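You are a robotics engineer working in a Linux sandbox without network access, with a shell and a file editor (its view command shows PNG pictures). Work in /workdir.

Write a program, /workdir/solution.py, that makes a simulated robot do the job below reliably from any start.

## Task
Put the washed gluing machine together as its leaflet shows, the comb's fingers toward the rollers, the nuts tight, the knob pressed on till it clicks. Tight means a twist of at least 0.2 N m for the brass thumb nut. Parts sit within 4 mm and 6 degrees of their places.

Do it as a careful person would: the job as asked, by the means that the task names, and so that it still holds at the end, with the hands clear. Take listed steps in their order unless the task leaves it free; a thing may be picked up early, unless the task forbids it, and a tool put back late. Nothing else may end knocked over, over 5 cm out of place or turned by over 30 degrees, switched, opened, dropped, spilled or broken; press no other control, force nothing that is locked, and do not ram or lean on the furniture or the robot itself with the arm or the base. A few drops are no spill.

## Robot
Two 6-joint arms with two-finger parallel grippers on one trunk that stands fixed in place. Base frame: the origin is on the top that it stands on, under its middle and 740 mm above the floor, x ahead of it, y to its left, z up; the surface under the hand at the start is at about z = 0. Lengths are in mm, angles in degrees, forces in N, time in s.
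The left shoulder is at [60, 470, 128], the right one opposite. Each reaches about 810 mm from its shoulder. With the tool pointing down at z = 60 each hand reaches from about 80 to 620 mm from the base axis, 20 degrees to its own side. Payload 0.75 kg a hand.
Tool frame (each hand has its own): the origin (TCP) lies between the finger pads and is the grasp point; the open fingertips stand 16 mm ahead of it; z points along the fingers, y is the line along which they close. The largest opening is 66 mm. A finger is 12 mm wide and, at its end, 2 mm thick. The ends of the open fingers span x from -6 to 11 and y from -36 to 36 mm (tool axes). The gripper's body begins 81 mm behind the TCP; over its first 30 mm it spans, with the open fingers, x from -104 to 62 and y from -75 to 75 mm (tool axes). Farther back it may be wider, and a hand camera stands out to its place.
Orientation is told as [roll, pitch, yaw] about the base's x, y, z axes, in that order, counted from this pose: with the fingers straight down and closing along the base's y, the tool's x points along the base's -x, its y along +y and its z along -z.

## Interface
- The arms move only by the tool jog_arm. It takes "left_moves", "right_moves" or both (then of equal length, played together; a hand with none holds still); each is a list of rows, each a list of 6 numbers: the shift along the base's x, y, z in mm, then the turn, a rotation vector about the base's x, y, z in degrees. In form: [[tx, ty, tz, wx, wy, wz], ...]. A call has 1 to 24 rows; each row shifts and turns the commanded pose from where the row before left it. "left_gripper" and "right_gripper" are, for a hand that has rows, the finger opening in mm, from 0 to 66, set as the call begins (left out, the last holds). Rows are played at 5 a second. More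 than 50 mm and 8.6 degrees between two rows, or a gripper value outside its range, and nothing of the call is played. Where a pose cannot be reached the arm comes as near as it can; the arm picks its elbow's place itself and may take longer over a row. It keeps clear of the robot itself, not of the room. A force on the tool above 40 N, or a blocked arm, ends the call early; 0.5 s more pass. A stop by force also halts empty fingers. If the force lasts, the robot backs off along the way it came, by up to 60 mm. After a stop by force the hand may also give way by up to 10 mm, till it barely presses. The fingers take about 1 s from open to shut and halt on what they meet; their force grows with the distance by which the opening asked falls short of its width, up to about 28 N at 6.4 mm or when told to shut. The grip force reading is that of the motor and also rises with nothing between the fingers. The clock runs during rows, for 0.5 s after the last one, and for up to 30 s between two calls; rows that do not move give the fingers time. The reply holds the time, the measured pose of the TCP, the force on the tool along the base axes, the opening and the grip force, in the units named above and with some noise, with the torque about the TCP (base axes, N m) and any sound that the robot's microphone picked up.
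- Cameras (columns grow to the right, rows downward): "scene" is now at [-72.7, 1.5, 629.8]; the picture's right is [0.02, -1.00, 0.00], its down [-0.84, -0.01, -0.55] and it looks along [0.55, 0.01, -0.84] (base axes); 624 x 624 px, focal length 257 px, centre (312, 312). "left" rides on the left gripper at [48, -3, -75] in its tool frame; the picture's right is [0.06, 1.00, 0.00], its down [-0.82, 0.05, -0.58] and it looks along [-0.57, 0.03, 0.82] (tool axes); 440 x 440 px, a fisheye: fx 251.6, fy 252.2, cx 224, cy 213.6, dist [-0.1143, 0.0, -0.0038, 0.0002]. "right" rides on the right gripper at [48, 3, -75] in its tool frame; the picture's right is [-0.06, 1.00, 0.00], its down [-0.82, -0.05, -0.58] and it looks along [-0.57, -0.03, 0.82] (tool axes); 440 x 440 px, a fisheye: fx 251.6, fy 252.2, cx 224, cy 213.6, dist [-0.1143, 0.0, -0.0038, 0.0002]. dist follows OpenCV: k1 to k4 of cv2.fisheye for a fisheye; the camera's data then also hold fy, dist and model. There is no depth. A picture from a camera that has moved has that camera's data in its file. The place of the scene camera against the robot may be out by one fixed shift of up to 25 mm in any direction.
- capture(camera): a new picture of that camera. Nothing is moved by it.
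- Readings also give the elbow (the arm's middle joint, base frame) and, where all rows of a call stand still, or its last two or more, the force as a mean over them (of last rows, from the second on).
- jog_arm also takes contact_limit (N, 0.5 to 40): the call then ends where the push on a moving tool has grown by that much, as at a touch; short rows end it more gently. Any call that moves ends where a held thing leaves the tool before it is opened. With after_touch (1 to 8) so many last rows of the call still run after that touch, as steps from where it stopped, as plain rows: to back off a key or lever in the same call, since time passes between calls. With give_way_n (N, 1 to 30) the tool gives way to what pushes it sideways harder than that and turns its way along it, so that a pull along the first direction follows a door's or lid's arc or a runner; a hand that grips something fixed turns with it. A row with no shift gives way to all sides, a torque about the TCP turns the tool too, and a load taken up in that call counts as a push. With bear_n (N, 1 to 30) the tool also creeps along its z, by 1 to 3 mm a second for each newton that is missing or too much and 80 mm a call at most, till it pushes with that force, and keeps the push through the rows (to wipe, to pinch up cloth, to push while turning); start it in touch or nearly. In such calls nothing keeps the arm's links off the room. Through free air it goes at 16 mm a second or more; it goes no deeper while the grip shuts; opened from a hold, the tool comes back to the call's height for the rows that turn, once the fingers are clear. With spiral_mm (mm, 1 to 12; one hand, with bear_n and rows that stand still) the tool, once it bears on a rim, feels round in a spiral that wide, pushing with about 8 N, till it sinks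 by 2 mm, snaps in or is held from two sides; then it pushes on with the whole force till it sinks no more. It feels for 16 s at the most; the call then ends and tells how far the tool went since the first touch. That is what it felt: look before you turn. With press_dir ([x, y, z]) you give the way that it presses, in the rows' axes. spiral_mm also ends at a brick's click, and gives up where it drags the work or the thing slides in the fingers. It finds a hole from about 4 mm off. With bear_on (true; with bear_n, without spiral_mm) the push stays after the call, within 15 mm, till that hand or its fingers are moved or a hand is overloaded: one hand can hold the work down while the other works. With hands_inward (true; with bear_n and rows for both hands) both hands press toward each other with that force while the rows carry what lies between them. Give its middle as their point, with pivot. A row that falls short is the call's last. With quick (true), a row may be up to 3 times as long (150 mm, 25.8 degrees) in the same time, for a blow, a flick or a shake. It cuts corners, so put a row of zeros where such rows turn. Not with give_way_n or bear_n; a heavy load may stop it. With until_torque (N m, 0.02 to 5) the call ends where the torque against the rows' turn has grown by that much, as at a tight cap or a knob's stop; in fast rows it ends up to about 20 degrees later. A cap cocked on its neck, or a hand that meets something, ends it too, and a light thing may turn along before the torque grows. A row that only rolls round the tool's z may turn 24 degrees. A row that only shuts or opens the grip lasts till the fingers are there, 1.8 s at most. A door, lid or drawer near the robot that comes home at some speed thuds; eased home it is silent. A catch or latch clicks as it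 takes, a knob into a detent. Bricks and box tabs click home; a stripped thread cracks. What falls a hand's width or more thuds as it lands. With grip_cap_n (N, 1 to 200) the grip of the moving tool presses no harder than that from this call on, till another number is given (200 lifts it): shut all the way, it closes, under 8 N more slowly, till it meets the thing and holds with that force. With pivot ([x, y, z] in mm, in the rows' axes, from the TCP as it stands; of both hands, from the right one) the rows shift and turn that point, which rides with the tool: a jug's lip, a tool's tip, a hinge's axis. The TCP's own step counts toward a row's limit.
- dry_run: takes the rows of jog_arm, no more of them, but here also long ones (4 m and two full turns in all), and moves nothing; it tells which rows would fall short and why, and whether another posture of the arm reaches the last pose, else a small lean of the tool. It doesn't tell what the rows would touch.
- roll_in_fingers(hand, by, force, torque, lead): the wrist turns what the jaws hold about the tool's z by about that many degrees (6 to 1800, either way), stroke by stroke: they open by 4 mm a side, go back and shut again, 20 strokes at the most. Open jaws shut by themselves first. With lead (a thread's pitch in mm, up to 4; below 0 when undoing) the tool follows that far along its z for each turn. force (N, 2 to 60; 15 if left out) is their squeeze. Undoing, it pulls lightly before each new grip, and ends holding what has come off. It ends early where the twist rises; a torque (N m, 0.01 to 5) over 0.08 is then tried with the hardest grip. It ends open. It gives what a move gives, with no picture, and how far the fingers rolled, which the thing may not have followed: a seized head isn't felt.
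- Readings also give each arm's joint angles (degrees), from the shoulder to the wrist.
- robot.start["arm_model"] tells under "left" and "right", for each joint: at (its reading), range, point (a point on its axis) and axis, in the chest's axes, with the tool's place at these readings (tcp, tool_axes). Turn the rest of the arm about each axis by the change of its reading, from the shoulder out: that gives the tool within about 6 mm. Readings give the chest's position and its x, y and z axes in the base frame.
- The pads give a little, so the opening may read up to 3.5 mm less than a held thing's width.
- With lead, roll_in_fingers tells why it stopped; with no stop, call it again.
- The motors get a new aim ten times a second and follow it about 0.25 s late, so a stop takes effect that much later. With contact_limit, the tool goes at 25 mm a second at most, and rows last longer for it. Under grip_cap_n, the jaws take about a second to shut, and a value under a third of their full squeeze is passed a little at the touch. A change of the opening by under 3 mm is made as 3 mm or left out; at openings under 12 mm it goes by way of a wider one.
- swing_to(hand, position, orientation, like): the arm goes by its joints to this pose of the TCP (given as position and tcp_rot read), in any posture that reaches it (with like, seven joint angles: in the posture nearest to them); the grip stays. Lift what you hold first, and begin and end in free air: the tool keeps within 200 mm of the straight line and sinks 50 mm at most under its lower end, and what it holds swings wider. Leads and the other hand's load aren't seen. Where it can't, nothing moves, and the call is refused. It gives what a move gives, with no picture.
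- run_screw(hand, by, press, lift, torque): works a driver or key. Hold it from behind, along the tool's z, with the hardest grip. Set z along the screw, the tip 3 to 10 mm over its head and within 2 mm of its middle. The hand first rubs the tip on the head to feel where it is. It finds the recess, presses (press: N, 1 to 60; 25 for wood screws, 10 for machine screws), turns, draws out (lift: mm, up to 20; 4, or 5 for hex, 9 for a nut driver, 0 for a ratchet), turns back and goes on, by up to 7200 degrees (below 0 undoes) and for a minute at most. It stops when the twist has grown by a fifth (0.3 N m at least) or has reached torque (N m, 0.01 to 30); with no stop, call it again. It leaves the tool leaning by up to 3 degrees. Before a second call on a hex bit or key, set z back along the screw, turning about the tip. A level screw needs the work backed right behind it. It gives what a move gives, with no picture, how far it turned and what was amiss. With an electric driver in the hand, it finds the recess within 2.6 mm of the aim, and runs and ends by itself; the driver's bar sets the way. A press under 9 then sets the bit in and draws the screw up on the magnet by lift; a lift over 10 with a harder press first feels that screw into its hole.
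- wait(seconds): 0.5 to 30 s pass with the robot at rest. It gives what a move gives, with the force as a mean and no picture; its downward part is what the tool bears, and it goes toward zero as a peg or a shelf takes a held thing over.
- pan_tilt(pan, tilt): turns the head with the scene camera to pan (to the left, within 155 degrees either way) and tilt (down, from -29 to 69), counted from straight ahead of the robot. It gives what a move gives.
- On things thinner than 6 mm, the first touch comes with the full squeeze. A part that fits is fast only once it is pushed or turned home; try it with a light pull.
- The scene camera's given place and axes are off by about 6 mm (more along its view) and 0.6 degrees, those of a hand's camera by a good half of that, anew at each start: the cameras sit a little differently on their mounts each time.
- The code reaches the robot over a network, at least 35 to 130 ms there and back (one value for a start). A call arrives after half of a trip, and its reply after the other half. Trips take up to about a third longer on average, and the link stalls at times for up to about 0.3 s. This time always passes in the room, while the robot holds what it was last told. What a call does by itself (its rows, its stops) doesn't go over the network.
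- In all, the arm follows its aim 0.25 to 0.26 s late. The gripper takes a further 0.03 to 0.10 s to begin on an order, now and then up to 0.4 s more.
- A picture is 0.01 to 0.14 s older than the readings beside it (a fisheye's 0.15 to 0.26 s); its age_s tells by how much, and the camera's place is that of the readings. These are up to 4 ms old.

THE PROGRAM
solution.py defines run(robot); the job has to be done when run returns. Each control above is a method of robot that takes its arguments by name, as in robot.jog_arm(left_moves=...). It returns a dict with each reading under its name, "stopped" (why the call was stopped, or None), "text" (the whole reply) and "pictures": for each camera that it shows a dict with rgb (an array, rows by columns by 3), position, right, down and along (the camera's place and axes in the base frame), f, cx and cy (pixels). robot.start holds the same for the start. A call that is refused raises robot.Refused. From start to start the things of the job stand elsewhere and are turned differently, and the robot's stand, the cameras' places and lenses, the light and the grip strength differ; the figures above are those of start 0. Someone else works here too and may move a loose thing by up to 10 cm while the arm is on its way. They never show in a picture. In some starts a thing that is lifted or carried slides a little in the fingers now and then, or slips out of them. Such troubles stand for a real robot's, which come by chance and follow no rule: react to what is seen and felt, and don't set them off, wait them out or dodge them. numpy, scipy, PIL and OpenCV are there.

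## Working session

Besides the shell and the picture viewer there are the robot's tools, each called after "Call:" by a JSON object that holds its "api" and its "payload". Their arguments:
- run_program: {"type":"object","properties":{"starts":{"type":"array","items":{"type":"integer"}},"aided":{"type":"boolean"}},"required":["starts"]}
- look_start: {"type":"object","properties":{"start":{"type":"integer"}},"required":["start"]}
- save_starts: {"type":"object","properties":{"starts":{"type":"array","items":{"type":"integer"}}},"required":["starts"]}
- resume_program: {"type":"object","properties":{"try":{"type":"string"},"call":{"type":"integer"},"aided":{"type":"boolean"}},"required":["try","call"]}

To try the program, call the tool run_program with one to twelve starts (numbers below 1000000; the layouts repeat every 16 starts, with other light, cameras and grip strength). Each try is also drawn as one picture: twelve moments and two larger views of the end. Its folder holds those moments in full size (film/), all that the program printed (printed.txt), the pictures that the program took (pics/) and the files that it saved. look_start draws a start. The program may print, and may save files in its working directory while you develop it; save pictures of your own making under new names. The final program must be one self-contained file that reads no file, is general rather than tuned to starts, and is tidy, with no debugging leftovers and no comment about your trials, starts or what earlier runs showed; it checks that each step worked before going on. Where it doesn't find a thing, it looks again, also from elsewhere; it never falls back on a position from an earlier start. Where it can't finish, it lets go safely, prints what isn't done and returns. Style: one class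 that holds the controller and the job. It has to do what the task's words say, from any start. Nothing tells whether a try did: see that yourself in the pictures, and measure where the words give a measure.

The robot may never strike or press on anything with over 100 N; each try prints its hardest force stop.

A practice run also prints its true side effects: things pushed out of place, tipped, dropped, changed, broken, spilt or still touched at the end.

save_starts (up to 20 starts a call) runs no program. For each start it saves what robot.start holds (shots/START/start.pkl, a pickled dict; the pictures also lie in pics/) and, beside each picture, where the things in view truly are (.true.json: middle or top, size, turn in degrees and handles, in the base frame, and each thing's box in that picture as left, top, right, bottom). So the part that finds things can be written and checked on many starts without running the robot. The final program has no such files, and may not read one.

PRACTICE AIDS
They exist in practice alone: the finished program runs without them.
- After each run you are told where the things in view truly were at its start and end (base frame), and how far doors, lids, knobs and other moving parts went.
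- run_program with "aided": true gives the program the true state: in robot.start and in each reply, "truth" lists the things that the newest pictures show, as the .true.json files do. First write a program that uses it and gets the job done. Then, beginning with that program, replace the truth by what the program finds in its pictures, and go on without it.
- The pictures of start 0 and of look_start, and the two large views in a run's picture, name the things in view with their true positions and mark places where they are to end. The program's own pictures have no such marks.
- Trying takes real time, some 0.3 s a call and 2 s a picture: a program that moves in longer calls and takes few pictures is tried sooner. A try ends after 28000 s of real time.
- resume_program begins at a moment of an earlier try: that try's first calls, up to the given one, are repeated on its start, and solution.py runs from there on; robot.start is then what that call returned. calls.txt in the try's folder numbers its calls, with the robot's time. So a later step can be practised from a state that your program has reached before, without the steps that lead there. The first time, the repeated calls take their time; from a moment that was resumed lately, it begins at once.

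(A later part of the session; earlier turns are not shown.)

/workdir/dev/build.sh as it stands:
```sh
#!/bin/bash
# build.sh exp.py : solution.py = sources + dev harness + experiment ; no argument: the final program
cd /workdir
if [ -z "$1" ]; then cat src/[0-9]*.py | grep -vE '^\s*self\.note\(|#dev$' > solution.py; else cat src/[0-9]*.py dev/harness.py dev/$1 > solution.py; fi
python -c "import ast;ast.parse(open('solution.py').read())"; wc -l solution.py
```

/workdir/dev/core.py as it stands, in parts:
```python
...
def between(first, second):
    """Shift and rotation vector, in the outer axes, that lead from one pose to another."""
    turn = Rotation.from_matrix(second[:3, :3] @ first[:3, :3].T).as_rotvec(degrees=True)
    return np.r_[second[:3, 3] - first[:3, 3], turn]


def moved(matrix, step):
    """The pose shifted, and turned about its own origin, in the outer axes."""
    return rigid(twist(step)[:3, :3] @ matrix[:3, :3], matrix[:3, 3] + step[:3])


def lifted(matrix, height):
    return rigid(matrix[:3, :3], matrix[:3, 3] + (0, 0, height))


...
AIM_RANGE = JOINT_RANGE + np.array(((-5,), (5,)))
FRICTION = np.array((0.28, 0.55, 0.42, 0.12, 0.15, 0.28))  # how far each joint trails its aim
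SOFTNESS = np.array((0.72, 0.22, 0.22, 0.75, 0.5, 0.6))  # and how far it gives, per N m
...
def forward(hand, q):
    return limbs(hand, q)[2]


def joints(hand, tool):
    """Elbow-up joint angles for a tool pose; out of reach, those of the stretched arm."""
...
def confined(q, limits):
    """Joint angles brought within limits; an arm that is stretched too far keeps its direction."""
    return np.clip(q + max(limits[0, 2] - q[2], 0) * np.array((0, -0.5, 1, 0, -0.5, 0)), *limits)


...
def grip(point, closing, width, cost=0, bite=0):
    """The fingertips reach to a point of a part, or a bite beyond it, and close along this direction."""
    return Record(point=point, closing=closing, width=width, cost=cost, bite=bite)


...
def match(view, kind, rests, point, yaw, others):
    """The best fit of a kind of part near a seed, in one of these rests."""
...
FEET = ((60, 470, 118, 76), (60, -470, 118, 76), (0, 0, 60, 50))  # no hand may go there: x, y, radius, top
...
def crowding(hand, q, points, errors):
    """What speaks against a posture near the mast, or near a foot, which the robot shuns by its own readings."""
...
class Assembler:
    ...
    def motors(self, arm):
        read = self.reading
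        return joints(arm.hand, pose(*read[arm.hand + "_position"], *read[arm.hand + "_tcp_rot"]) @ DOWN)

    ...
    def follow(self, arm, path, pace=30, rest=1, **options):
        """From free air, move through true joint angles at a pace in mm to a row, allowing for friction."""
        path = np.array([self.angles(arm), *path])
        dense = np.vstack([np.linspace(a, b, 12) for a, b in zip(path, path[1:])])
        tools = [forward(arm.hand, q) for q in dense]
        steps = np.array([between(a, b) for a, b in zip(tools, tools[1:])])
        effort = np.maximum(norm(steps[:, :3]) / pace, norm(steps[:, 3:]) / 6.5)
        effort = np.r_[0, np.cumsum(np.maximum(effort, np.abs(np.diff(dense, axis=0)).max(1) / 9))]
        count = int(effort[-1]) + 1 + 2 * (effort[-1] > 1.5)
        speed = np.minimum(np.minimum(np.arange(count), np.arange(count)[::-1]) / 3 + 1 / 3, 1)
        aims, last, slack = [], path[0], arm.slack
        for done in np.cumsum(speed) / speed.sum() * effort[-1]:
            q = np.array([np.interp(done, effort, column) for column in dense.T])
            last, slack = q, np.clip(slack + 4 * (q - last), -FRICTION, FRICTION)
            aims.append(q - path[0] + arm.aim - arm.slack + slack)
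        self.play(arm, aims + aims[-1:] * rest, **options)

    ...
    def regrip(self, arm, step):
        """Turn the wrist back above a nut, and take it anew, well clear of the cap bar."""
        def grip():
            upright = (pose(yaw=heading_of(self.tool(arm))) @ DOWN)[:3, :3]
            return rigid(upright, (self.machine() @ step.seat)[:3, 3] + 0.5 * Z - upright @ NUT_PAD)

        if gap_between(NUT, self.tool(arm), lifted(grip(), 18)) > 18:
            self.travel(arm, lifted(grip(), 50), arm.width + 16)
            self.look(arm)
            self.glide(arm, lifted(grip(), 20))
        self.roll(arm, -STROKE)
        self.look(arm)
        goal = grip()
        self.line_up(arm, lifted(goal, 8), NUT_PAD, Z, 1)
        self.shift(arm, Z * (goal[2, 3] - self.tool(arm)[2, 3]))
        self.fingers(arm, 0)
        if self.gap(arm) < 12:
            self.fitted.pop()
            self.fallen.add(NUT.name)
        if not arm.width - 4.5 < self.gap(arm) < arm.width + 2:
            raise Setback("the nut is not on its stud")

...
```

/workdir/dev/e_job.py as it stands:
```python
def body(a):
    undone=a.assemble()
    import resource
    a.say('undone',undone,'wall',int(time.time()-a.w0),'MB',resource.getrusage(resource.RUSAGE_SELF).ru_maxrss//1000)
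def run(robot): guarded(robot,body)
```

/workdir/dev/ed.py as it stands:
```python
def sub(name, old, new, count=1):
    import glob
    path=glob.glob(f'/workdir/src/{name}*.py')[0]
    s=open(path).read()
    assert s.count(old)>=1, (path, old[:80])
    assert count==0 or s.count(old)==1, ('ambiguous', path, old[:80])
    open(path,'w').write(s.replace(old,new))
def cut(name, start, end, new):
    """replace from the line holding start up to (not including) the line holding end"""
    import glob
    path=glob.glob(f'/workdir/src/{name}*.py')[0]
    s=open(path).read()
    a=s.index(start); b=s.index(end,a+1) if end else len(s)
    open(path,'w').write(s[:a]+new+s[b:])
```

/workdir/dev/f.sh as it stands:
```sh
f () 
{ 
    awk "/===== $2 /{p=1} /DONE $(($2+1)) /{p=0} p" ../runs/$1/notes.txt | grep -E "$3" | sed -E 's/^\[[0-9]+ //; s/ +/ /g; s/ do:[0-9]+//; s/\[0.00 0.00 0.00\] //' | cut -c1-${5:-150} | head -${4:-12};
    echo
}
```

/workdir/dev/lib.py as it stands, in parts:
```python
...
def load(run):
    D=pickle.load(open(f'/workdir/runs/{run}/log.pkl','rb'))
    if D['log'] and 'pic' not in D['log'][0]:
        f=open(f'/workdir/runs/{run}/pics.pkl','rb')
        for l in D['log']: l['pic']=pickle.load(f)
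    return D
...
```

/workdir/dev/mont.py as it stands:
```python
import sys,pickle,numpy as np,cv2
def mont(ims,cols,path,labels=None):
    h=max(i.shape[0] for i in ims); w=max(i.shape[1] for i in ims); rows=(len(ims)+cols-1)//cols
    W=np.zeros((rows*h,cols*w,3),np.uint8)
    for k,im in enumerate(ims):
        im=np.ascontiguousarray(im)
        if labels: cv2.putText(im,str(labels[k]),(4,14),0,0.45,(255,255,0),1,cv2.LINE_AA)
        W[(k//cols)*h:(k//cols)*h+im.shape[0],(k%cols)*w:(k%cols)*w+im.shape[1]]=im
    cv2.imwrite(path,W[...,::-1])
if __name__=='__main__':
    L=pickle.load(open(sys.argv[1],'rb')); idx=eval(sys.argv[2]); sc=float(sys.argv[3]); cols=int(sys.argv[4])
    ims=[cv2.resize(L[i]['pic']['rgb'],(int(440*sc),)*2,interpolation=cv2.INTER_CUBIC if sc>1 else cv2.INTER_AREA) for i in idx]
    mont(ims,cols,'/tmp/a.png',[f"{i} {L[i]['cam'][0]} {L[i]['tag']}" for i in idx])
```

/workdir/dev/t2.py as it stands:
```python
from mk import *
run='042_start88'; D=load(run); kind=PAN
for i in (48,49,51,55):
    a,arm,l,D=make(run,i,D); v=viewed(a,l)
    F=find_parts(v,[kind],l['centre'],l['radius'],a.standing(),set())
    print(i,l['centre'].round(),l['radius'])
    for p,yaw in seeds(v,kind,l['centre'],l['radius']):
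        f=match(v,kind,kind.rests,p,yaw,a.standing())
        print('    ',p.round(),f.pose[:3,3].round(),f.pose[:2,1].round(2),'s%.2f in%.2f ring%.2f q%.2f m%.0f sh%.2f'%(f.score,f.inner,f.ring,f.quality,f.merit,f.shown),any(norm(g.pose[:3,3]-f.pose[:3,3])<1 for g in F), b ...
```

```bash
cd /workdir/dev; source f.sh; f 049_start229 3 "." 40 200; f 049_start228 15 "TWIST|IDLE|STOP|SETB" 20 200; python - <<'EOF'
from lib import *
D=pickle.load(open('/workdir/runs/049_start229/log.pkl','rb'))
for i in range(53,60):
    l=D['log'][i]; print(i,l['motors'],joints(l['hand'],l['tool']),(l['tool']@l['grasp'])[:3,3] if 'grasp' in l else '')
EOF
```

```text
350s L50] ===== 3 brass roller
354s L51] END 0.63 [ 0.10 1.00 -0.00]
354s L51] PLAN brass roller left 1.92 True [187.08 291.55 36.15] tool z [-0.02 -0.16 -0.99] x [ 0.10 0.98 -0.16]
361s L52] scan [array([-0.16, 0.03, 2.26, 0.95, -0.09, -0.12])]
361s L52] refit 0.69 [-0.01 0.02 0.08 0.05 -0.00 -0.00]
369s L52] line_up 2 [-0.47 -0.59 1.08] [-0.43 -0.14 -0.06]
369s L53] refit 0.79 [ 0.08 0.81 -0.42 -0.47 0.05 0.01]
371s L53] miss [-0.14 0.21 0.44 -0.02 0.91 -0.07]
372s L53] gap 51.4 31.6
374s L54] hold 0.78 202 [-0.48 0.21 -1.32 0.02 -1.03 0.15] frame 0.65 295
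380s L54] TEXT [-0.30 -5.56 9.76 1.47 -6.34 -0.47] []
381s L54] TEXT [-0.28 -5.57 9.35 1.35 -6.19 -0.49] []
381s L55] hold 0.72 201 [-0.84 -0.11 -0.58 -0.02 0.46 -0.14] frame 0.78 176
384s L56] hold 0.61 167 [ 1.41 0.17 -4.48 -0.02 6.51 -0.15] frame 0.76 499
384s L56] SETBACK the left arm does not get to where it is sent mount:1859 put_in:1846 insert:1825 peck:1796 line_up:1340
388s L57] hold 0.31 176 [0.00 0.00 0.00 0.00 0.00 0.00] frame 0.60 129
399s L58] hold 0.24 168 [0.00 0.00 0.00 0.00 0.00 0.00] frame 0.69 295
404s L58] set [-1.11 -3.60 3.61 -1.14 -0.83 -0.08]
420s L60] ===== 3 brass roller
426s L61] END 0.72 [0.06 1.00 0.00]
426s L61] PLAN brass roller left 1.91 True [182.52 267.16 35.79] tool z [-0.01 -0.15 -0.99] x [-0.06 -0.99 0.15]
433s L62] scan [array([-0.08, 1.05, 1.21, -0.50, 0.03, -0.09])]
433s L62] refit 0.74 [ 0.00 -0.00 0.02 -0.07 0.00 0.01]
441s L62] line_up 2 [ 0.47 -0.57 -1.06] [-0.08 0.05 0.34]
441s L63] refit 0.75 [ 0.19 0.09 0.19 0.03 -0.00 -0.01]
443s L63] miss [-1.09 -0.77 -0.03 0.26 -0.21 -0.00]
444s L63] gap 50.8 32.5
446s L64] hold 0.75 197 [-0.88 0.23 -1.98 -0.05 0.18 0.32] frame 0.00 0
453s L65] hold 0.67 197 [-0.15 0.02 -0.15 -0.00 0.23 0.01] frame 0.79 332
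456s L66] hold 0.68 194 [-0.15 0.10 -0.03 0.04 0.71 -0.28] frame 0.65 457
462s L66] line_up 3 [-0.52 -0.54 0.34] [-0.02 0.17 -0.20]
463s L67] hold 0.74 189 [ 0.04 -0.07 0.22 0.02 1.52 -0.16] frame 0.65 443
463s L67] PECK False [ 0.65 0.96 1.77 -1.59 -0.27 0.42] short -2.88 [0.2, -0.7, -1.8]
467s L68] hold 0.72 190 [-1.11 -0.00 -2.01 0.01 0.44 -0.12] frame 0.64 453
467s L68] PECK True [-0.25 1.25 2.20 -1.81 -0.26 0.73] short -1.97 [-0.1, -0.9, 0.5]
474s L68] line_up 3 [0.72 0.09 0.79] [ 0.04 -0.29 0.01]
476s L69] hold 0.67 186 [ 0.15 -0.22 0.31 0.03 2.65 -0.14] frame 0.66 454
476s L69] PECK False [-0.18 -1.04 5.21 -3.12 0.01 0.42] short 3.99 [1.9, -2.6, 4.8]
480s L70] hold 0.70 185 [ 0.66 0.18 1.30 -0.01 -0.07 0.17] frame 0.66 463
480s L70] PECK True [-0.29 -3.22 4.09 -3.12 -0.00 0.43] short 2.87 [1.5, -2.4, 7.3]

1651s L199] IDLE 7 0.08
1654s L199] STOP stopped in row 1 (right hand): the force on the tool passed its limit at 40 N (the reading
1654s L199] SETBACK the right arm was halted: stopped in row 1 (right hand): the force on the tool passed its limit at 40 N (the readings are from after the stop); the commanded pose is now the measur
1665s L201] SETBACK the right arm does not get to where it is sent tighten:1956 regrip:1943 line_up:1340
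1687s L203] IDLE 1 0.1
1688s L203] STOP stopped in row 1 (right hand): the held thing left the tool; the commanded pose is now the
1699s L203] TWIST 0.39 [-0.02 -0.06 0.03 0.05 0.09 0.05 0.05 0.01 0.04 0.06 0.03 0.10 0.09 0.11 0.06 0.07]
1712s L204] IDLE 1 0.1
1722s L204] TWIST 0.39 [-0.15 0.40 0.34 0.26 0.14 0.13 0.33 0.41 0.34 0.28 0.22 0.17 0.32 0.47]

53 [-50.45  -8.91 133.48  -2.93  52.62  49.04] [-49.30  -9.18 133.26  -7.33  50.98  50.80] 
54 [-51.38 -13.11 128.91  -2.59  63.05  48.15] [-50.18 -13.39 128.73  -6.88  61.38  49.81] [180.07 296.02  90.12]
55 [-66.02  67.00   4.85   0.81 103.99  21.89] [-64.79  68.96   0.00  -3.67 104.43  23.40] [299.58 -66.24 139.37]
56 [-64.84  48.37  51.70  -0.06  70.91  26.64] [-63.65  48.19  51.37  -4.41  69.36  28.30] [297.07 -36.96  82.48]
57 [-64.57  48.65  38.47   0.21  89.12  26.96] [-63.35  48.37  38.55  -4.09  87.35  28.62] [293.55 -22.61 145.26]
58 [-44.99 -16.94 132.67  -9.24  56.55  57.93] [-43.78 -17.31 132.58 -13.60  54.83  59.72] [190.53 295.48  94.99]
59 [-46.92 -14.36 134.92 -10.73  53.88  58.61] [-45.74 -14.68 134.86 -14.98  52.12  60.29] 
```

```bash
cd /workdir/dev; grep -h "SETBACK" ../runs/04[2-9]*/notes.txt | sed -E 's/^\[[^]]*\] SETBACK //; s/ (do|set_down|free_hands|search):[0-9]+/ @/; s/:[0-9]+//g; s/row [0-9]+/row/; s/\(the readings[^)]*\)//; s/the commanded pose[a-z ]*one//; s/ play play//' | cut -c1-170 | sort | uniq -c | sort -rn | head -60; python - <<'EOF'
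from lib import *
import glob
n=0
for p in sorted(glob.glob('/workdir/runs/04[2-9]_*/log.pkl')):
    D=pickle.load(open(p,'rb')); L=D['log']
    r=[(i,l['tag'][:5],int(l['motors'][2]),int(joints(l['hand'],l['tool'])[2])) for i,l in enumerate(L) if l['motors'][2]<14]
    if r: print(p.split('/')[-2],r[:7],len(r))
EOF
```

```text
     10 no pan is seen within reach @ fetch choose
     10 no free way for the right arm @ mount approach travel
      6 the right arm was halted: it would meet the robot's body @ fetch take grab shift trace
      6 no nut is seen within reach @ fetch choose
      5 the right arm was halted: it would meet the robot's body @ fetch take grab glide follow
      5 the bearing slipped out of the right hand @ fetch take grab shift trace
      4 the right arm was halted: it would meet the robot's body @ fetch take grab line_up
      4 the right arm does not get to where it is sent @ mount start_knob line_up
      4 the knob is not seen in its place @ press_home locate
      3 the pan does not lie where it was seen @ fetch take refit
      3 the nut has swung round in the fingers @ mount start_nut insert peck check_hold
      3 the left arm was halted: stopped in row (left hand): the force on the tool passed its limit at 40 N ;  @ mount put_in insert peck rub trace
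      3 the cap bar slipped out of the right hand @ mount approach travel follow
      3 the bearing slipped out of the right hand @ mount approach travel follow
      3 the bearing does not lie where it was seen @ fetch take grab refit
      2 the rubber roller slipped out of the left hand @ fetch take grab shift trace
      2 the right arm was halted: stopped in row (right hand): the held thing left the tool;  @ press_home travel follow
      2 the right arm was halted: stopped in row (right hand): the force on the tool passed its limit at 40 N ;  @ tighten draw_up roll
      2 the pan does not go home @ mount put_in lower
      2 the nut slipped out of the right hand @ fetch take grab shift trace
      2 the left arm was halted: stopped in row (left hand): the force on the tool passed its limit at 40 N ;  @ tighten draw_up roll
      2 the left arm was halted: it would meet the robot's body @ fetch set_down glide follow
      2 the comb slipped out of the left hand @ fetch take grab shift trace
      2 the comb does not lie where it was seen @ fetch take grab refit
      2 the brass roller slipped out of the left hand shift trace
      2 the brass roller is not seen in the fingers @ fetch take grab
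      2 the bearing slipped out of the right hand @ fetch set_down glide follow
      1 the steel roller slipped out of the left hand @ fetch take grab shift trace
      1 the steel roller does not lie where it was seen @ fetch take refit
      1 the steel roller does not lie where it was seen @ fetch take grab refit
      1 the steel roller does not go home @ mount put_in lower
      1 the spacer slipped out of the right hand @ fetch take grab shift trace
      1 the spacer has swung round in the fingers @ mount put_in insert peck check_hold
      1 the spacer does not go in @ mount put_in insert
      1 the spacer does not go home @ mount put_in lower
      1 the right arm was halted: stopped in row (right hand): the force on the tool passed its limit at 42 N ;  @ tighten draw_up roll
      1 the right arm does not get to where it is sent @ tighten regrip line_up
      1 the right arm does not get to where it is sent @ fetch take grab line_up
      1 the pan slipped out of the left hand @ mount approach travel follow
      1 the nut slipped out of the right hand @ fetch set_down travel follow
      1 the nut slipped out of the left hand @ fetch take grab shift trace
      1 the nut is not seen in the fingers @ fetch take grab
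      1 the nut has swung round in the fingers @ mount approach check_hold
      1 the nut does not lie where it was seen @ fetch take grab refit
      1 the left arm was halted: stopped in row (left hand): the force on the tool passed its limit at 50 N ;  @ mount put_in lower rub trace
      1 the left arm was halted: stopped in row (left hand): the force on the tool passed its limit at 49 N ;  @ mount put_in insert peck rub trace
      1 the left arm was halted: stopped in row (left hand): the force on the tool passed its limit at 46 N ;  @ mount put_in insert peck rub trace
      1 the left arm was halted: stopped in row (left hand): the force on the tool passed its limit at 45 N ;  @ mount put_in lower rub trace
      1 the left arm was halted: stopped in row (left hand): the force on the tool passed its limit at 42 N ;  @ mount put_in insert peck rub trace
      1 the left arm was halted: stopped in row (left hand): the force on the tool passed its limit at 40 N ;  @ mount put_in lower rub trace
      1 the left arm was halted: it would meet the robot's body @ glide follow
      1 the left arm does not get to where it is sent @ tighten regrip line_up
      1 the left arm does not get to where it is sent @ mount put_in insert peck line_up
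      1 the knob slipped out of the right hand @ mount approach travel follow
      1 the knob is not seen in the fingers @ fetch take grab
      1 the fingers did not close on the nut @ fetch take grab
      1 the fingers did not close on the bearing @ fetch take grab
      1 the comb slipped out of the left hand @ mount approach travel follow
      1 the cap bar slipped out of the right hand @ mount put_in insert peck line_up
      1 the cap bar slipped out of the right hand @ fetch set_down travel follow
042_start74 [(61, 'comb', 13, 14), (70, 'steel', 6, 7), (194, 'rubbe', 7, 9)] 3
042_start81 [(166, 'nut', 9, 8), (167, 'nut', 6, 5)] 2
042_start85 [(59, 'brass', 6, 6)] 1
042_start93 [(80, 'steel', 10, 10)] 1
043_start83 [(147, 'nut', 10, 12)] 1
043_start87 [(114, 'steel', 9, 10)] 1
043_start89 [(88, 'steel', 5, 6)] 1
043_start90 [(8, '', 12, 12)] 1
044_start206 [(56, 'brass', 10, 10)] 1
045_start211 [(152, 'nut', 3, 5)] 1
045_start212 [(91, 'space', 5, 6)] 1
045_start213 [(64, 'brass', 3, 0)] 1
045_start215 [(81, 'steel', 12, 13)] 1
045_start220 [(4, '', 10, 10)] 1
049_start203 [(133, 'space', 9, 10)] 1
049_start219 [(57, 'brass', 12, 12)] 1
049_start229 [(55, 'brass', 4, 0)] 1
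```

```bash
cd /workdir/dev; grep -n -E "=====|SETBACK" ../runs/049_start203/notes.txt | sed -n 6,18p | cut -c1-110; source f.sh; f 049_start203 7 "PLAN|PECK|LOW|SETB|TEXT|CHECK" 60 150 | sed 's/\.00//g'
```

```text
83:[178 435s L58] SETBACK the comb slipped out of the left hand do:2074 fetch:1755 take:1661 grab:1641 shift:1
84:[182 445s L59] ===== 4 comb
108:[215 522s L69] ===== 5 steel roller
112:[217 527s L70] SETBACK the steel roller does not lie where it was seen do:2074 fetch:1755 take:1661 refit:
113:[225 565s L73] ===== 5 steel roller
136:[260 662s L83] ===== 6 spacer
189:[378 864s L102] SETBACK the spacer does not go in do:2074 mount:1859 put_in:1846 insert:1828
193:[391 886s L106] ===== 6 spacer
215:[420 944s L116] SETBACK the spacer does not go home do:2074 mount:1859 put_in:1847 lower:1842
219:[433 975s L120] ===== 6 spacer
290:[498 1092s L132] SETBACK the spacer has swung round in the fingers do:2074 mount:1859 put_in:1846 insert:1
295:[511 1113s L136] ===== 6 spacer
314:[541 1170s L144] ===== 7 spacer
1170s L144] PLAN spacer right 1.09 True [ 240.59 -448.01 21.57] tool z [ 0 0.01 -1] x [-0.97 0.25 -0]
1218s L150] PECK False [-0.16 -0.54 52.41 0.22 0.56 -0.09] short -6.4 [-0.2, 1.4, 1.9]
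1220s L151] LOW [-0.21 -0.29 0.23 -0.03 0.12 -0.35] short 0.27 [0.7, 1.3, 7.4]
1226s L152] CHECK [-0.35 -0.71 1 -0.47 -0.17 -0.20] 1.13
```

```bash
cd /workdir/dev; source f.sh; f 049_start203 6 "PLAN|PECK|LOW|SETB|TEXT|CHECK|gap" 70 140 | sed 's/\.00//g'; sed -n 137,156p ../runs/049_start203/notes.txt | grep -E "hold|line_up" | cut -c1-120
```

```text
662s L83] PLAN spacer right 10.55 True [ 232.16 -445.14 20.81] tool z [-0.44 0.12 -0.89] x [-0.85 0.24 0.46]
680s L85] gap 18.2 25.5
710s L89] PECK False [ 0.92 1.52 59.96 2.03 -2.29 -0.16] short 1.97 [1.1, 2.6, 7.5]
723s L90] PECK False [-0.49 -0.52 59.49 -0.65 -0.85 0.93] short 0.84 [-0.2, 6.1, 11.0]
736s L91] PECK False [0.55 0.05 0] [ 4.84 -0.85 58.62 1.01 -2.11 -0.99] short 0.39 [1.1, 2.8, 13.0]
746s L92] PECK False [-0.62 0.47 0] [-1.66 0.34 58.05 1.30 0.23 -0.17] short -0.66 [-0.1, 4.4, 11.3]
755s L93] PECK False [ 0.17 -0.94 0] [-0.64 -0.70 57.54 1.45 2.19 -0.21] short -0.58 [-1.5, 4.4, 11.3]
768s L94] PECK False [0.59 0.93 0] [-1.15 1.86 58.67 0.94 0.19 0.45] short -0.12 [0.2, 4.5, 11.9]
779s L95] PECK False [-1.19 -0.32 0] [-0.65 0.76 58.38 0.64 -0.27 0.09] short -0.44 [0.5, 5.7, 10.0]
792s L96] PECK False [ 1.19 -0.62 0] [ 2.85 1.11 58.30 0.82 -1.93 0.02] short -0.01 [0.8, 6.3, 11.2]
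806s L97] PECK False [-0.50 1.37 0] [-0.91 1.42 58.19 0.79 -0.52 0.30] short -0.53 [0.0, 4.2, 12.6]
817s L98] PECK False [-0.60 -1.44 0] [-1.08 -1.54 57.98 0.44 1.96 0.13] short -0.39 [0.3, 5.1, 10.8]
830s L99] PECK False [1.50 0.70 0] [ 2.05 3.04 57.88 1.23 -0.55 0.07] short -0.76 [0.4, 6.1, 10.5]
839s L100] PECK False [-1.66 0.52 0] [-2.01 0.87 58.70 1.08 -0.60 0.06] short 0.05 [-0.8, 3.3, 11.8]
850s L101] PECK False [ 0.91 -1.58 0] [ 1.89 -1.94 57.87 1.28 -0.76 -0.06] short -0.7 [0.2, 5.0, 11.8]
863s L102] PECK False [0.41 1.86 0] [ 0.92 1.99 57.60 0.96 0.04 0.05] short -1.22 [0.7, 4.8, 10.3]
864s L102] SETBACK the spacer does not go in mount:1859 put_in:1846 insert:1828
886s L106] PLAN spacer right 11.64 True [ 467.97 -403.85 20.31] tool z [ 0.33 0.32 -0.89] x [-0.62 -0.63 -0.46]
905s L108] gap 18.2 26.0
935s L112] PECK False [ 0.55 -0.54 48.85 -0.06 -0.08 -0.11] short -10.12 [3.5, 9.4, 2.9]
938s L113] LOW [-0.41 -0.36 7.92 0.35 0.23 0.27] short 8.05 [-0.3, 2.0, 1.3]
940s L114] LOW [ 0.29 -0.04 10.63 0.39 23.32 0.32] short 18.72 [0.2, 6.6, 9.7]
944s L115] LOW [ 0.31 -0.10 10.43 0.47 23.06 0.32] short 18.43 [1.1, 4.0, 6.9]
944s L116] LOW [ 0.02 -0.12 10.54 0.54 23.05 0.23] short 18.55 [1.1, 4.0, 6.9]
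944s L116] SETBACK the spacer does not go home mount:1859 put_in:1847 lower:1842
975s L120] PLAN spacer right 22.45 True [ 237.91 -446.95 21.30] tool z [-0.44 0.12 -0.89] x [-0.86 0.22 0.46]
990s L122] gap 18.2 26.1
1006s L123] TEXT [ 0.69 -3.39 7.63 -0.30 -4.21 2.40] []
1012s L125] TEXT [ 0.28 -3.54 6.69 -1.05 -3.90 2.08] []
1014s L125] TEXT [ 0.30 -3.85 6.52 -1.09 -3.71 2.13] []
1016s L125] TEXT [ 0.33 -4.12 6.03 -1.15 -3.48 1.98] []
1019s L125] TEXT [ 0.25 -4.83 6.47 -1.07 -3.85 2.17] []
1020s L126] PECK False [-1.37 0.22 58.27 0.03 0.98 1.38] short -0.44 [1.5, 8.8, 5.3]
1024s L126] TEXT [ 0.34 -4.37 6.38 -1.05 -3.75 2.08] []
1026s L126] TEXT [ 0.35 -4.54 7.14 -1.37 -4.13 2.34] []
1028s L126] TEXT [ 0.30 -4.78 6.60 -1.32 -3.74 2.25] []
1030s L126] TEXT [ 0.35 -5.11 6.89 -1.35 -3.90 2.25] []
1031s L126] TEXT [ 0.31 -4.71 7.49 -1.32 -4.27 2.42] []
1031s L127] PECK False [ 2.04 -0.27 0] [ 2.85 1.21 58.21 0.80 -0.30 -0.32] short -0.57 [1.9, 8.6, 6.0]
1033s L127] TEXT [ 0.41 -4.18 6.38 -1.34 -3.81 1.80] []
1035s L127] TEXT [ 0.41 -4.43 7.06 -1.41 -4.07 2.32] []
1037s L127] TEXT [ 0.30 -4.54 6.18 -1.13 -3.60 2.06] []
1039s L127] TEXT [ 0.50 -4.80 7.13 -1.22 -4.13 2.44] []
1041s L127] TEXT [ 0.29 -4.88 7.71 -1.27 -4.39 2.32] []
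1043s L127] TEXT [ 0.38 -4.68 6.95 -1.17 -3.98 2.34] []
1045s L127] TEXT [ 0.38 -4.23 7.44 -1.22 -4.37 2.32] []
1045s L128] PECK False [-1.37 1.63 0] [-0.07 1.16 57.68 0.84 0.28 0.02] short -1.1 [0.5, 7.5, 8.6]
1046s L128] TEXT [ 0.39 -3.96 6.25 -1.13 -4.06 1.61] []
1048s L128] TEXT [ 0.32 -4.50 6.18 -1.21 -3.72 2.19] []
1050s L128] TEXT [ 0.36 -5.21 7.72 -1.20 -4.38 2.29] []
1053s L128] TEXT [ 0.26 -4.81 6.78 -1.22 -3.91 2.22] []
1055s L128] TEXT [ 0.35 -4.32 7.72 -1.21 -4.35 2.40] []
1057s L128] TEXT [ 0.25 -4.01 6 -1.25 -3.59 2.08] []
1058s L128] TEXT [ 0.24 -3.50 6.27 -1.21 -3.68 2.08] []
1058s L129] PECK False [-0.10 -2.20 0] [-0.93 -2.77 57.68 1.27 0.20 0.28] short -1.05 [0.5, 5.7, 9.5]
1062s L129] TEXT [ 0.27 -4.98 6.93 -1.17 -4.01 2.21] []
1064s L129] TEXT [ 0.41 -5.38 7.67 -1.31 -4.31 2.50] []
1066s L129] TEXT [ 0.34 -4.93 7.61 -1.33 -4.18 2.38] []
1068s L129] TEXT [ 0.35 -5.27 7.61 -1.27 -4.23 2.31] []
1070s L129] TEXT [ 0.32 -5.60 7.84 -1.28 -4.43 2.32] []
1071s L129] TEXT [ 0.30 -4.57 7.13 -1.29 -4.05 2.28] []
1071s L130] PECK False [1.60 1.60 0] [ 1.12 1.55 57.53 0.58 -0.53 -0.38] short -1.22 [2.4, 8.0, 7.4]
1073s L130] TEXT [ 0.44 -4.26 6.92 -1.30 -4.25 1.83] []
1075s L130] TEXT [ 0.37 -4.32 7.07 -1.34 -3.95 2.29] []
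1077s L130] TEXT [ 0.41 -4.42 6.09 -1.13 -3.35 2.22] []
1079s L130] TEXT [ 0.36 -5.01 6.51 -1.11 -3.56 2.27] []
1081s L130] TEXT [ 0.33 -4.87 6.20 -1.09 -3.42 2.17] []
1083s L131] PECK False [-2.33 -0.10 0] [-2.03 -0.88 56.91 -0.28 0.38 -0.25] short -1.93 [2.0, 10.1, 5.8]
1084s L131] TEXT [ 0.42 -4 6.11 -1.10 -3.63 1.68] []
1087s L131] TEXT [ 0.33 -4.84 8.19 -1 -4.35 2.43] []

[265 676s L84] line_up 1 [-0.32  0.46  0.04] [ 0.32 -0.37  0.39]
[270 682s L86] hold 0.73 72 [ 0.83  0.08 -1.62 -0.07  1.91  0.18] frame 0.84 8
[273 696s L87] hold 0.79 73 [-0.02 -0.18 -0.27 -0.02  0.26 -0.01] frame 0.72 352
[275 698s L88] hold 0.66 75 [ 0.83  0.01  0.03 -0.22  2.25 -0.30] frame 0.71 308
[280 709s L88] line_up 4 [-0.59 -0.04 -6.39] [-0.89  0.38 -0.02]
[282 710s L89] hold 0.75 76 [ 0.53 -0.15 -0.08  0.22  1.27  0.19] frame 0.53 305
[288 722s L89] line_up 4 [-2.02  0.29 -0.55] [-0.13  0.13 -0.10]
[290 723s L90] hold 0.68 82 [ 0.04  0.57  0.21 -1.01  0.43 -0.98] frame 0.72 292
[296 735s L90] line_up 4 [ 0.93 -0.90 -0.36] [-0.42  0.28  0.16]
[298 736s L91] hold 0.67 84 [-0.45  0.08  4.65 -0.64  1.18  0.22] frame 0.68 328
[302 744s L91] line_up 3 [ 0.63  0.23 -1.51] [-0.52  0.08 -0.14]
```

```bash
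cd /workdir/dev; cat > t_stat.py <<'EOF'
from lib import *
import glob,re,collections
S=collections.defaultdict(list)
for p in sorted(glob.glob('/workdir/runs/'+(sys.argv[1] if len(sys.argv)>1 else '04[2-9]')+'_*/notes.txt')):
    try: L=pickle.load(open(p.replace('notes.txt','log.pkl'),'rb'))['log']
    except Exception: continue
    cur=None
    def flush():
        global cur
        if cur: S[cur['k'],min(int(cur['q']//10)*10,50)].append((cur['n'],cur['bad']))
        cur=None
    for line in open(p):
        m=re.match(r'\[\d+ \d+s L(-?\d+)\] (\S+)',line)
        if not m: continue
        i,w=int(m.group(1)),m.group(2)
        if w in('PLAN','=====','DONE'): flush()
        if w=='PECK':
            if cur is None: cur=dict(k=L[i]['tag'],q=L[i]['motors'][2],n=0,bad=0)
            cur['n']+='PECK False' in line
        if w=='SETBACK' and cur and 'slipped' not in line: cur['bad']=1
    flush()
for k in sorted({k for k,_ in S}):
    print(k.ljust(14),' | '.join('q%d: n%d avg%.1f max%d bad%d'%(q,len(v),np.mean([a for a,b in v]),max(a for a,b in v),sum(b for a,b in v)) for (kk,q),v in sorted(S.items()) if kk==k))
EOF
python t_stat.py
```

```text
bearing        q30: n8 avg1.1 max2 bad0 | q40: n17 avg1.1 max2 bad0 | q50: n137 avg1.1 max4 bad0
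brass roller   q40: n29 avg1.1 max3 bad0 | q50: n11 avg1.2 max3 bad0
cap bar        q30: n15 avg3.7 max23 bad1 | q40: n4 avg2.5 max4 bad0 | q50: n62 avg2.2 max6 bad0
comb           q30: n2 avg1.0 max1 bad0 | q40: n13 avg1.0 max1 bad0 | q50: n25 avg1.0 max1 bad0
nut            q30: n2 avg1.0 max1 bad0 | q40: n3 avg1.0 max1 bad0 | q50: n158 avg1.2 max4 bad8
pan            q40: n1 avg1.0 max1 bad0 | q50: n41 avg1.2 max4 bad2
rubber roller  q40: n28 avg1.4 max5 bad0 | q50: n12 avg1.1 max2 bad0
spacer         q20: n1 avg7.0 max7 bad1 | q30: n19 avg1.9 max14 bad2 | q40: n8 avg1.1 max2 bad0 | q50: n55 avg1.1 max2 bad0
steel roller   q30: n11 avg1.0 max1 bad9 | q40: n26 avg1.0 max1 bad1 | q50: n13 avg1.2 max3 bad0
```

```bash
cd /workdir/dev; sed -e "s/min(int(cur\['q'\]\/\/10)\*10,50)/min(int(cur['q']\/\/2)*2,42)/" t_stat.py > /tmp/t2.py; cp /tmp/t2.py t_stat2.py; python t_stat2.py | grep -E "cap|spacer|steel"; python t_stat2.py "04[4-9]" | grep -E "cap|spacer|steel"
```

```text
cap bar        q36: n3 avg2.0 max2 bad0 | q38: n12 avg4.2 max23 bad1 | q40: n3 avg2.7 max4 bad0 | q42: n63 avg2.2 max6 bad0
spacer         q28: n1 avg7.0 max7 bad1 | q32: n2 avg1.5 max2 bad0 | q34: n1 avg1.0 max1 bad0 | q36: n7 avg1.3 max3 bad1 | q38: n9 avg2.6 max14 bad1 | q40: n6 avg1.2 max2 bad0 | q42: n57 avg1.1 max2 bad0
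steel roller   q34: n2 avg1.0 max1 bad2 | q36: n6 avg1.0 max1 bad4 | q38: n3 avg1.0 max1 bad3 | q40: n2 avg1.0 max1 bad0 | q42: n37 avg1.1 max3 bad1
cap bar        q36: n1 avg2.0 max2 bad0 | q38: n9 avg4.9 max23 bad1 | q40: n2 avg3.0 max4 bad0 | q42: n39 avg2.2 max6 bad0
spacer         q28: n1 avg7.0 max7 bad1 | q32: n1 avg1.0 max1 bad0 | q36: n6 avg1.3 max3 bad1 | q38: n7 avg3.0 max14 bad1 | q40: n3 avg1.0 max1 bad0 | q42: n35 avg1.1 max2 bad0
steel roller   q36: n1 avg1.0 max1 bad0 | q40: n1 avg1.0 max1 bad0 | q42: n24 avg1.0 max1 bad1
```

```bash
cd /workdir/dev; python - <<'EOF'
from ed import *
sub('50','''        aims, last, slack = [], path[0], arm.slack
''','''        aims, last, slack = [], path[0], arm.slack
        stray = (arm.aim - arm.trim - self.motors(arm))[2]  # large for a stretched elbow, and fades as it bends
''')
sub('50','''            aims.append(q - path[0] + arm.aim - arm.slack + slack)
''','''            faded = (stray - np.clip(stray, -2, 2)) * max(1 - (arm.aim[2] - stray / 2) / max(q[2], 1), 0)
            aims.append(q - path[0] + arm.aim - arm.slack + slack - faded * BENDING)
''')
sub('10','''    return np.clip(q + max(limits[0, 2] - q[2], 0) * np.array((0, -0.5, 1, 0, -0.5, 0)), *limits)''','''    return np.clip(q + max(limits[0, 2] - q[2], 0) * BENDING, *limits)''')
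sub('10','''FRICTION = np''','''BENDING = np.array((0, -0.5, 1, 0, -0.5, 0))  # bends the elbow and keeps the direction of arm and hand
FRICTION = np''')
sub('60','lifted(grip(), 18)) > 18:','lifted(grip(), 18)) > 14:')
EOF
python - <<'EOF'
from lib import *
# the case seen in start 229: where the command would have gone before and after
mot=np.array([-66.02,67.00,4.85,0.81,103.99,21.89]); true=np.array([-64.79,68.96,0,-3.67,104.43,23.40]); aim=mot+[-0.28,-5.57,9.35,1.35,-6.19,-0.49]
T=forward('left',true); goal=moved(T,np.r_[0,10,-70,0,0,0]); q=joints('left',goal)
trim=-4.6; stray=aim[2]-trim-mot[2]
faded=(stray-np.clip(stray,-2,2))*max(1-(aim[2]-stray/2)/max(q[2],1),0)
for f in (0,faded): print(between(forward('left',aim),forward('left',q-true+aim-f*BENDING))[:3])
EOF
```

```text
[ -8.87  30.15 -75.65]
[ -0.91  12.79 -70.96]
```

```bash
cd /workdir/dev; ./build.sh e_job.py
```

```text
2215 solution.py
```

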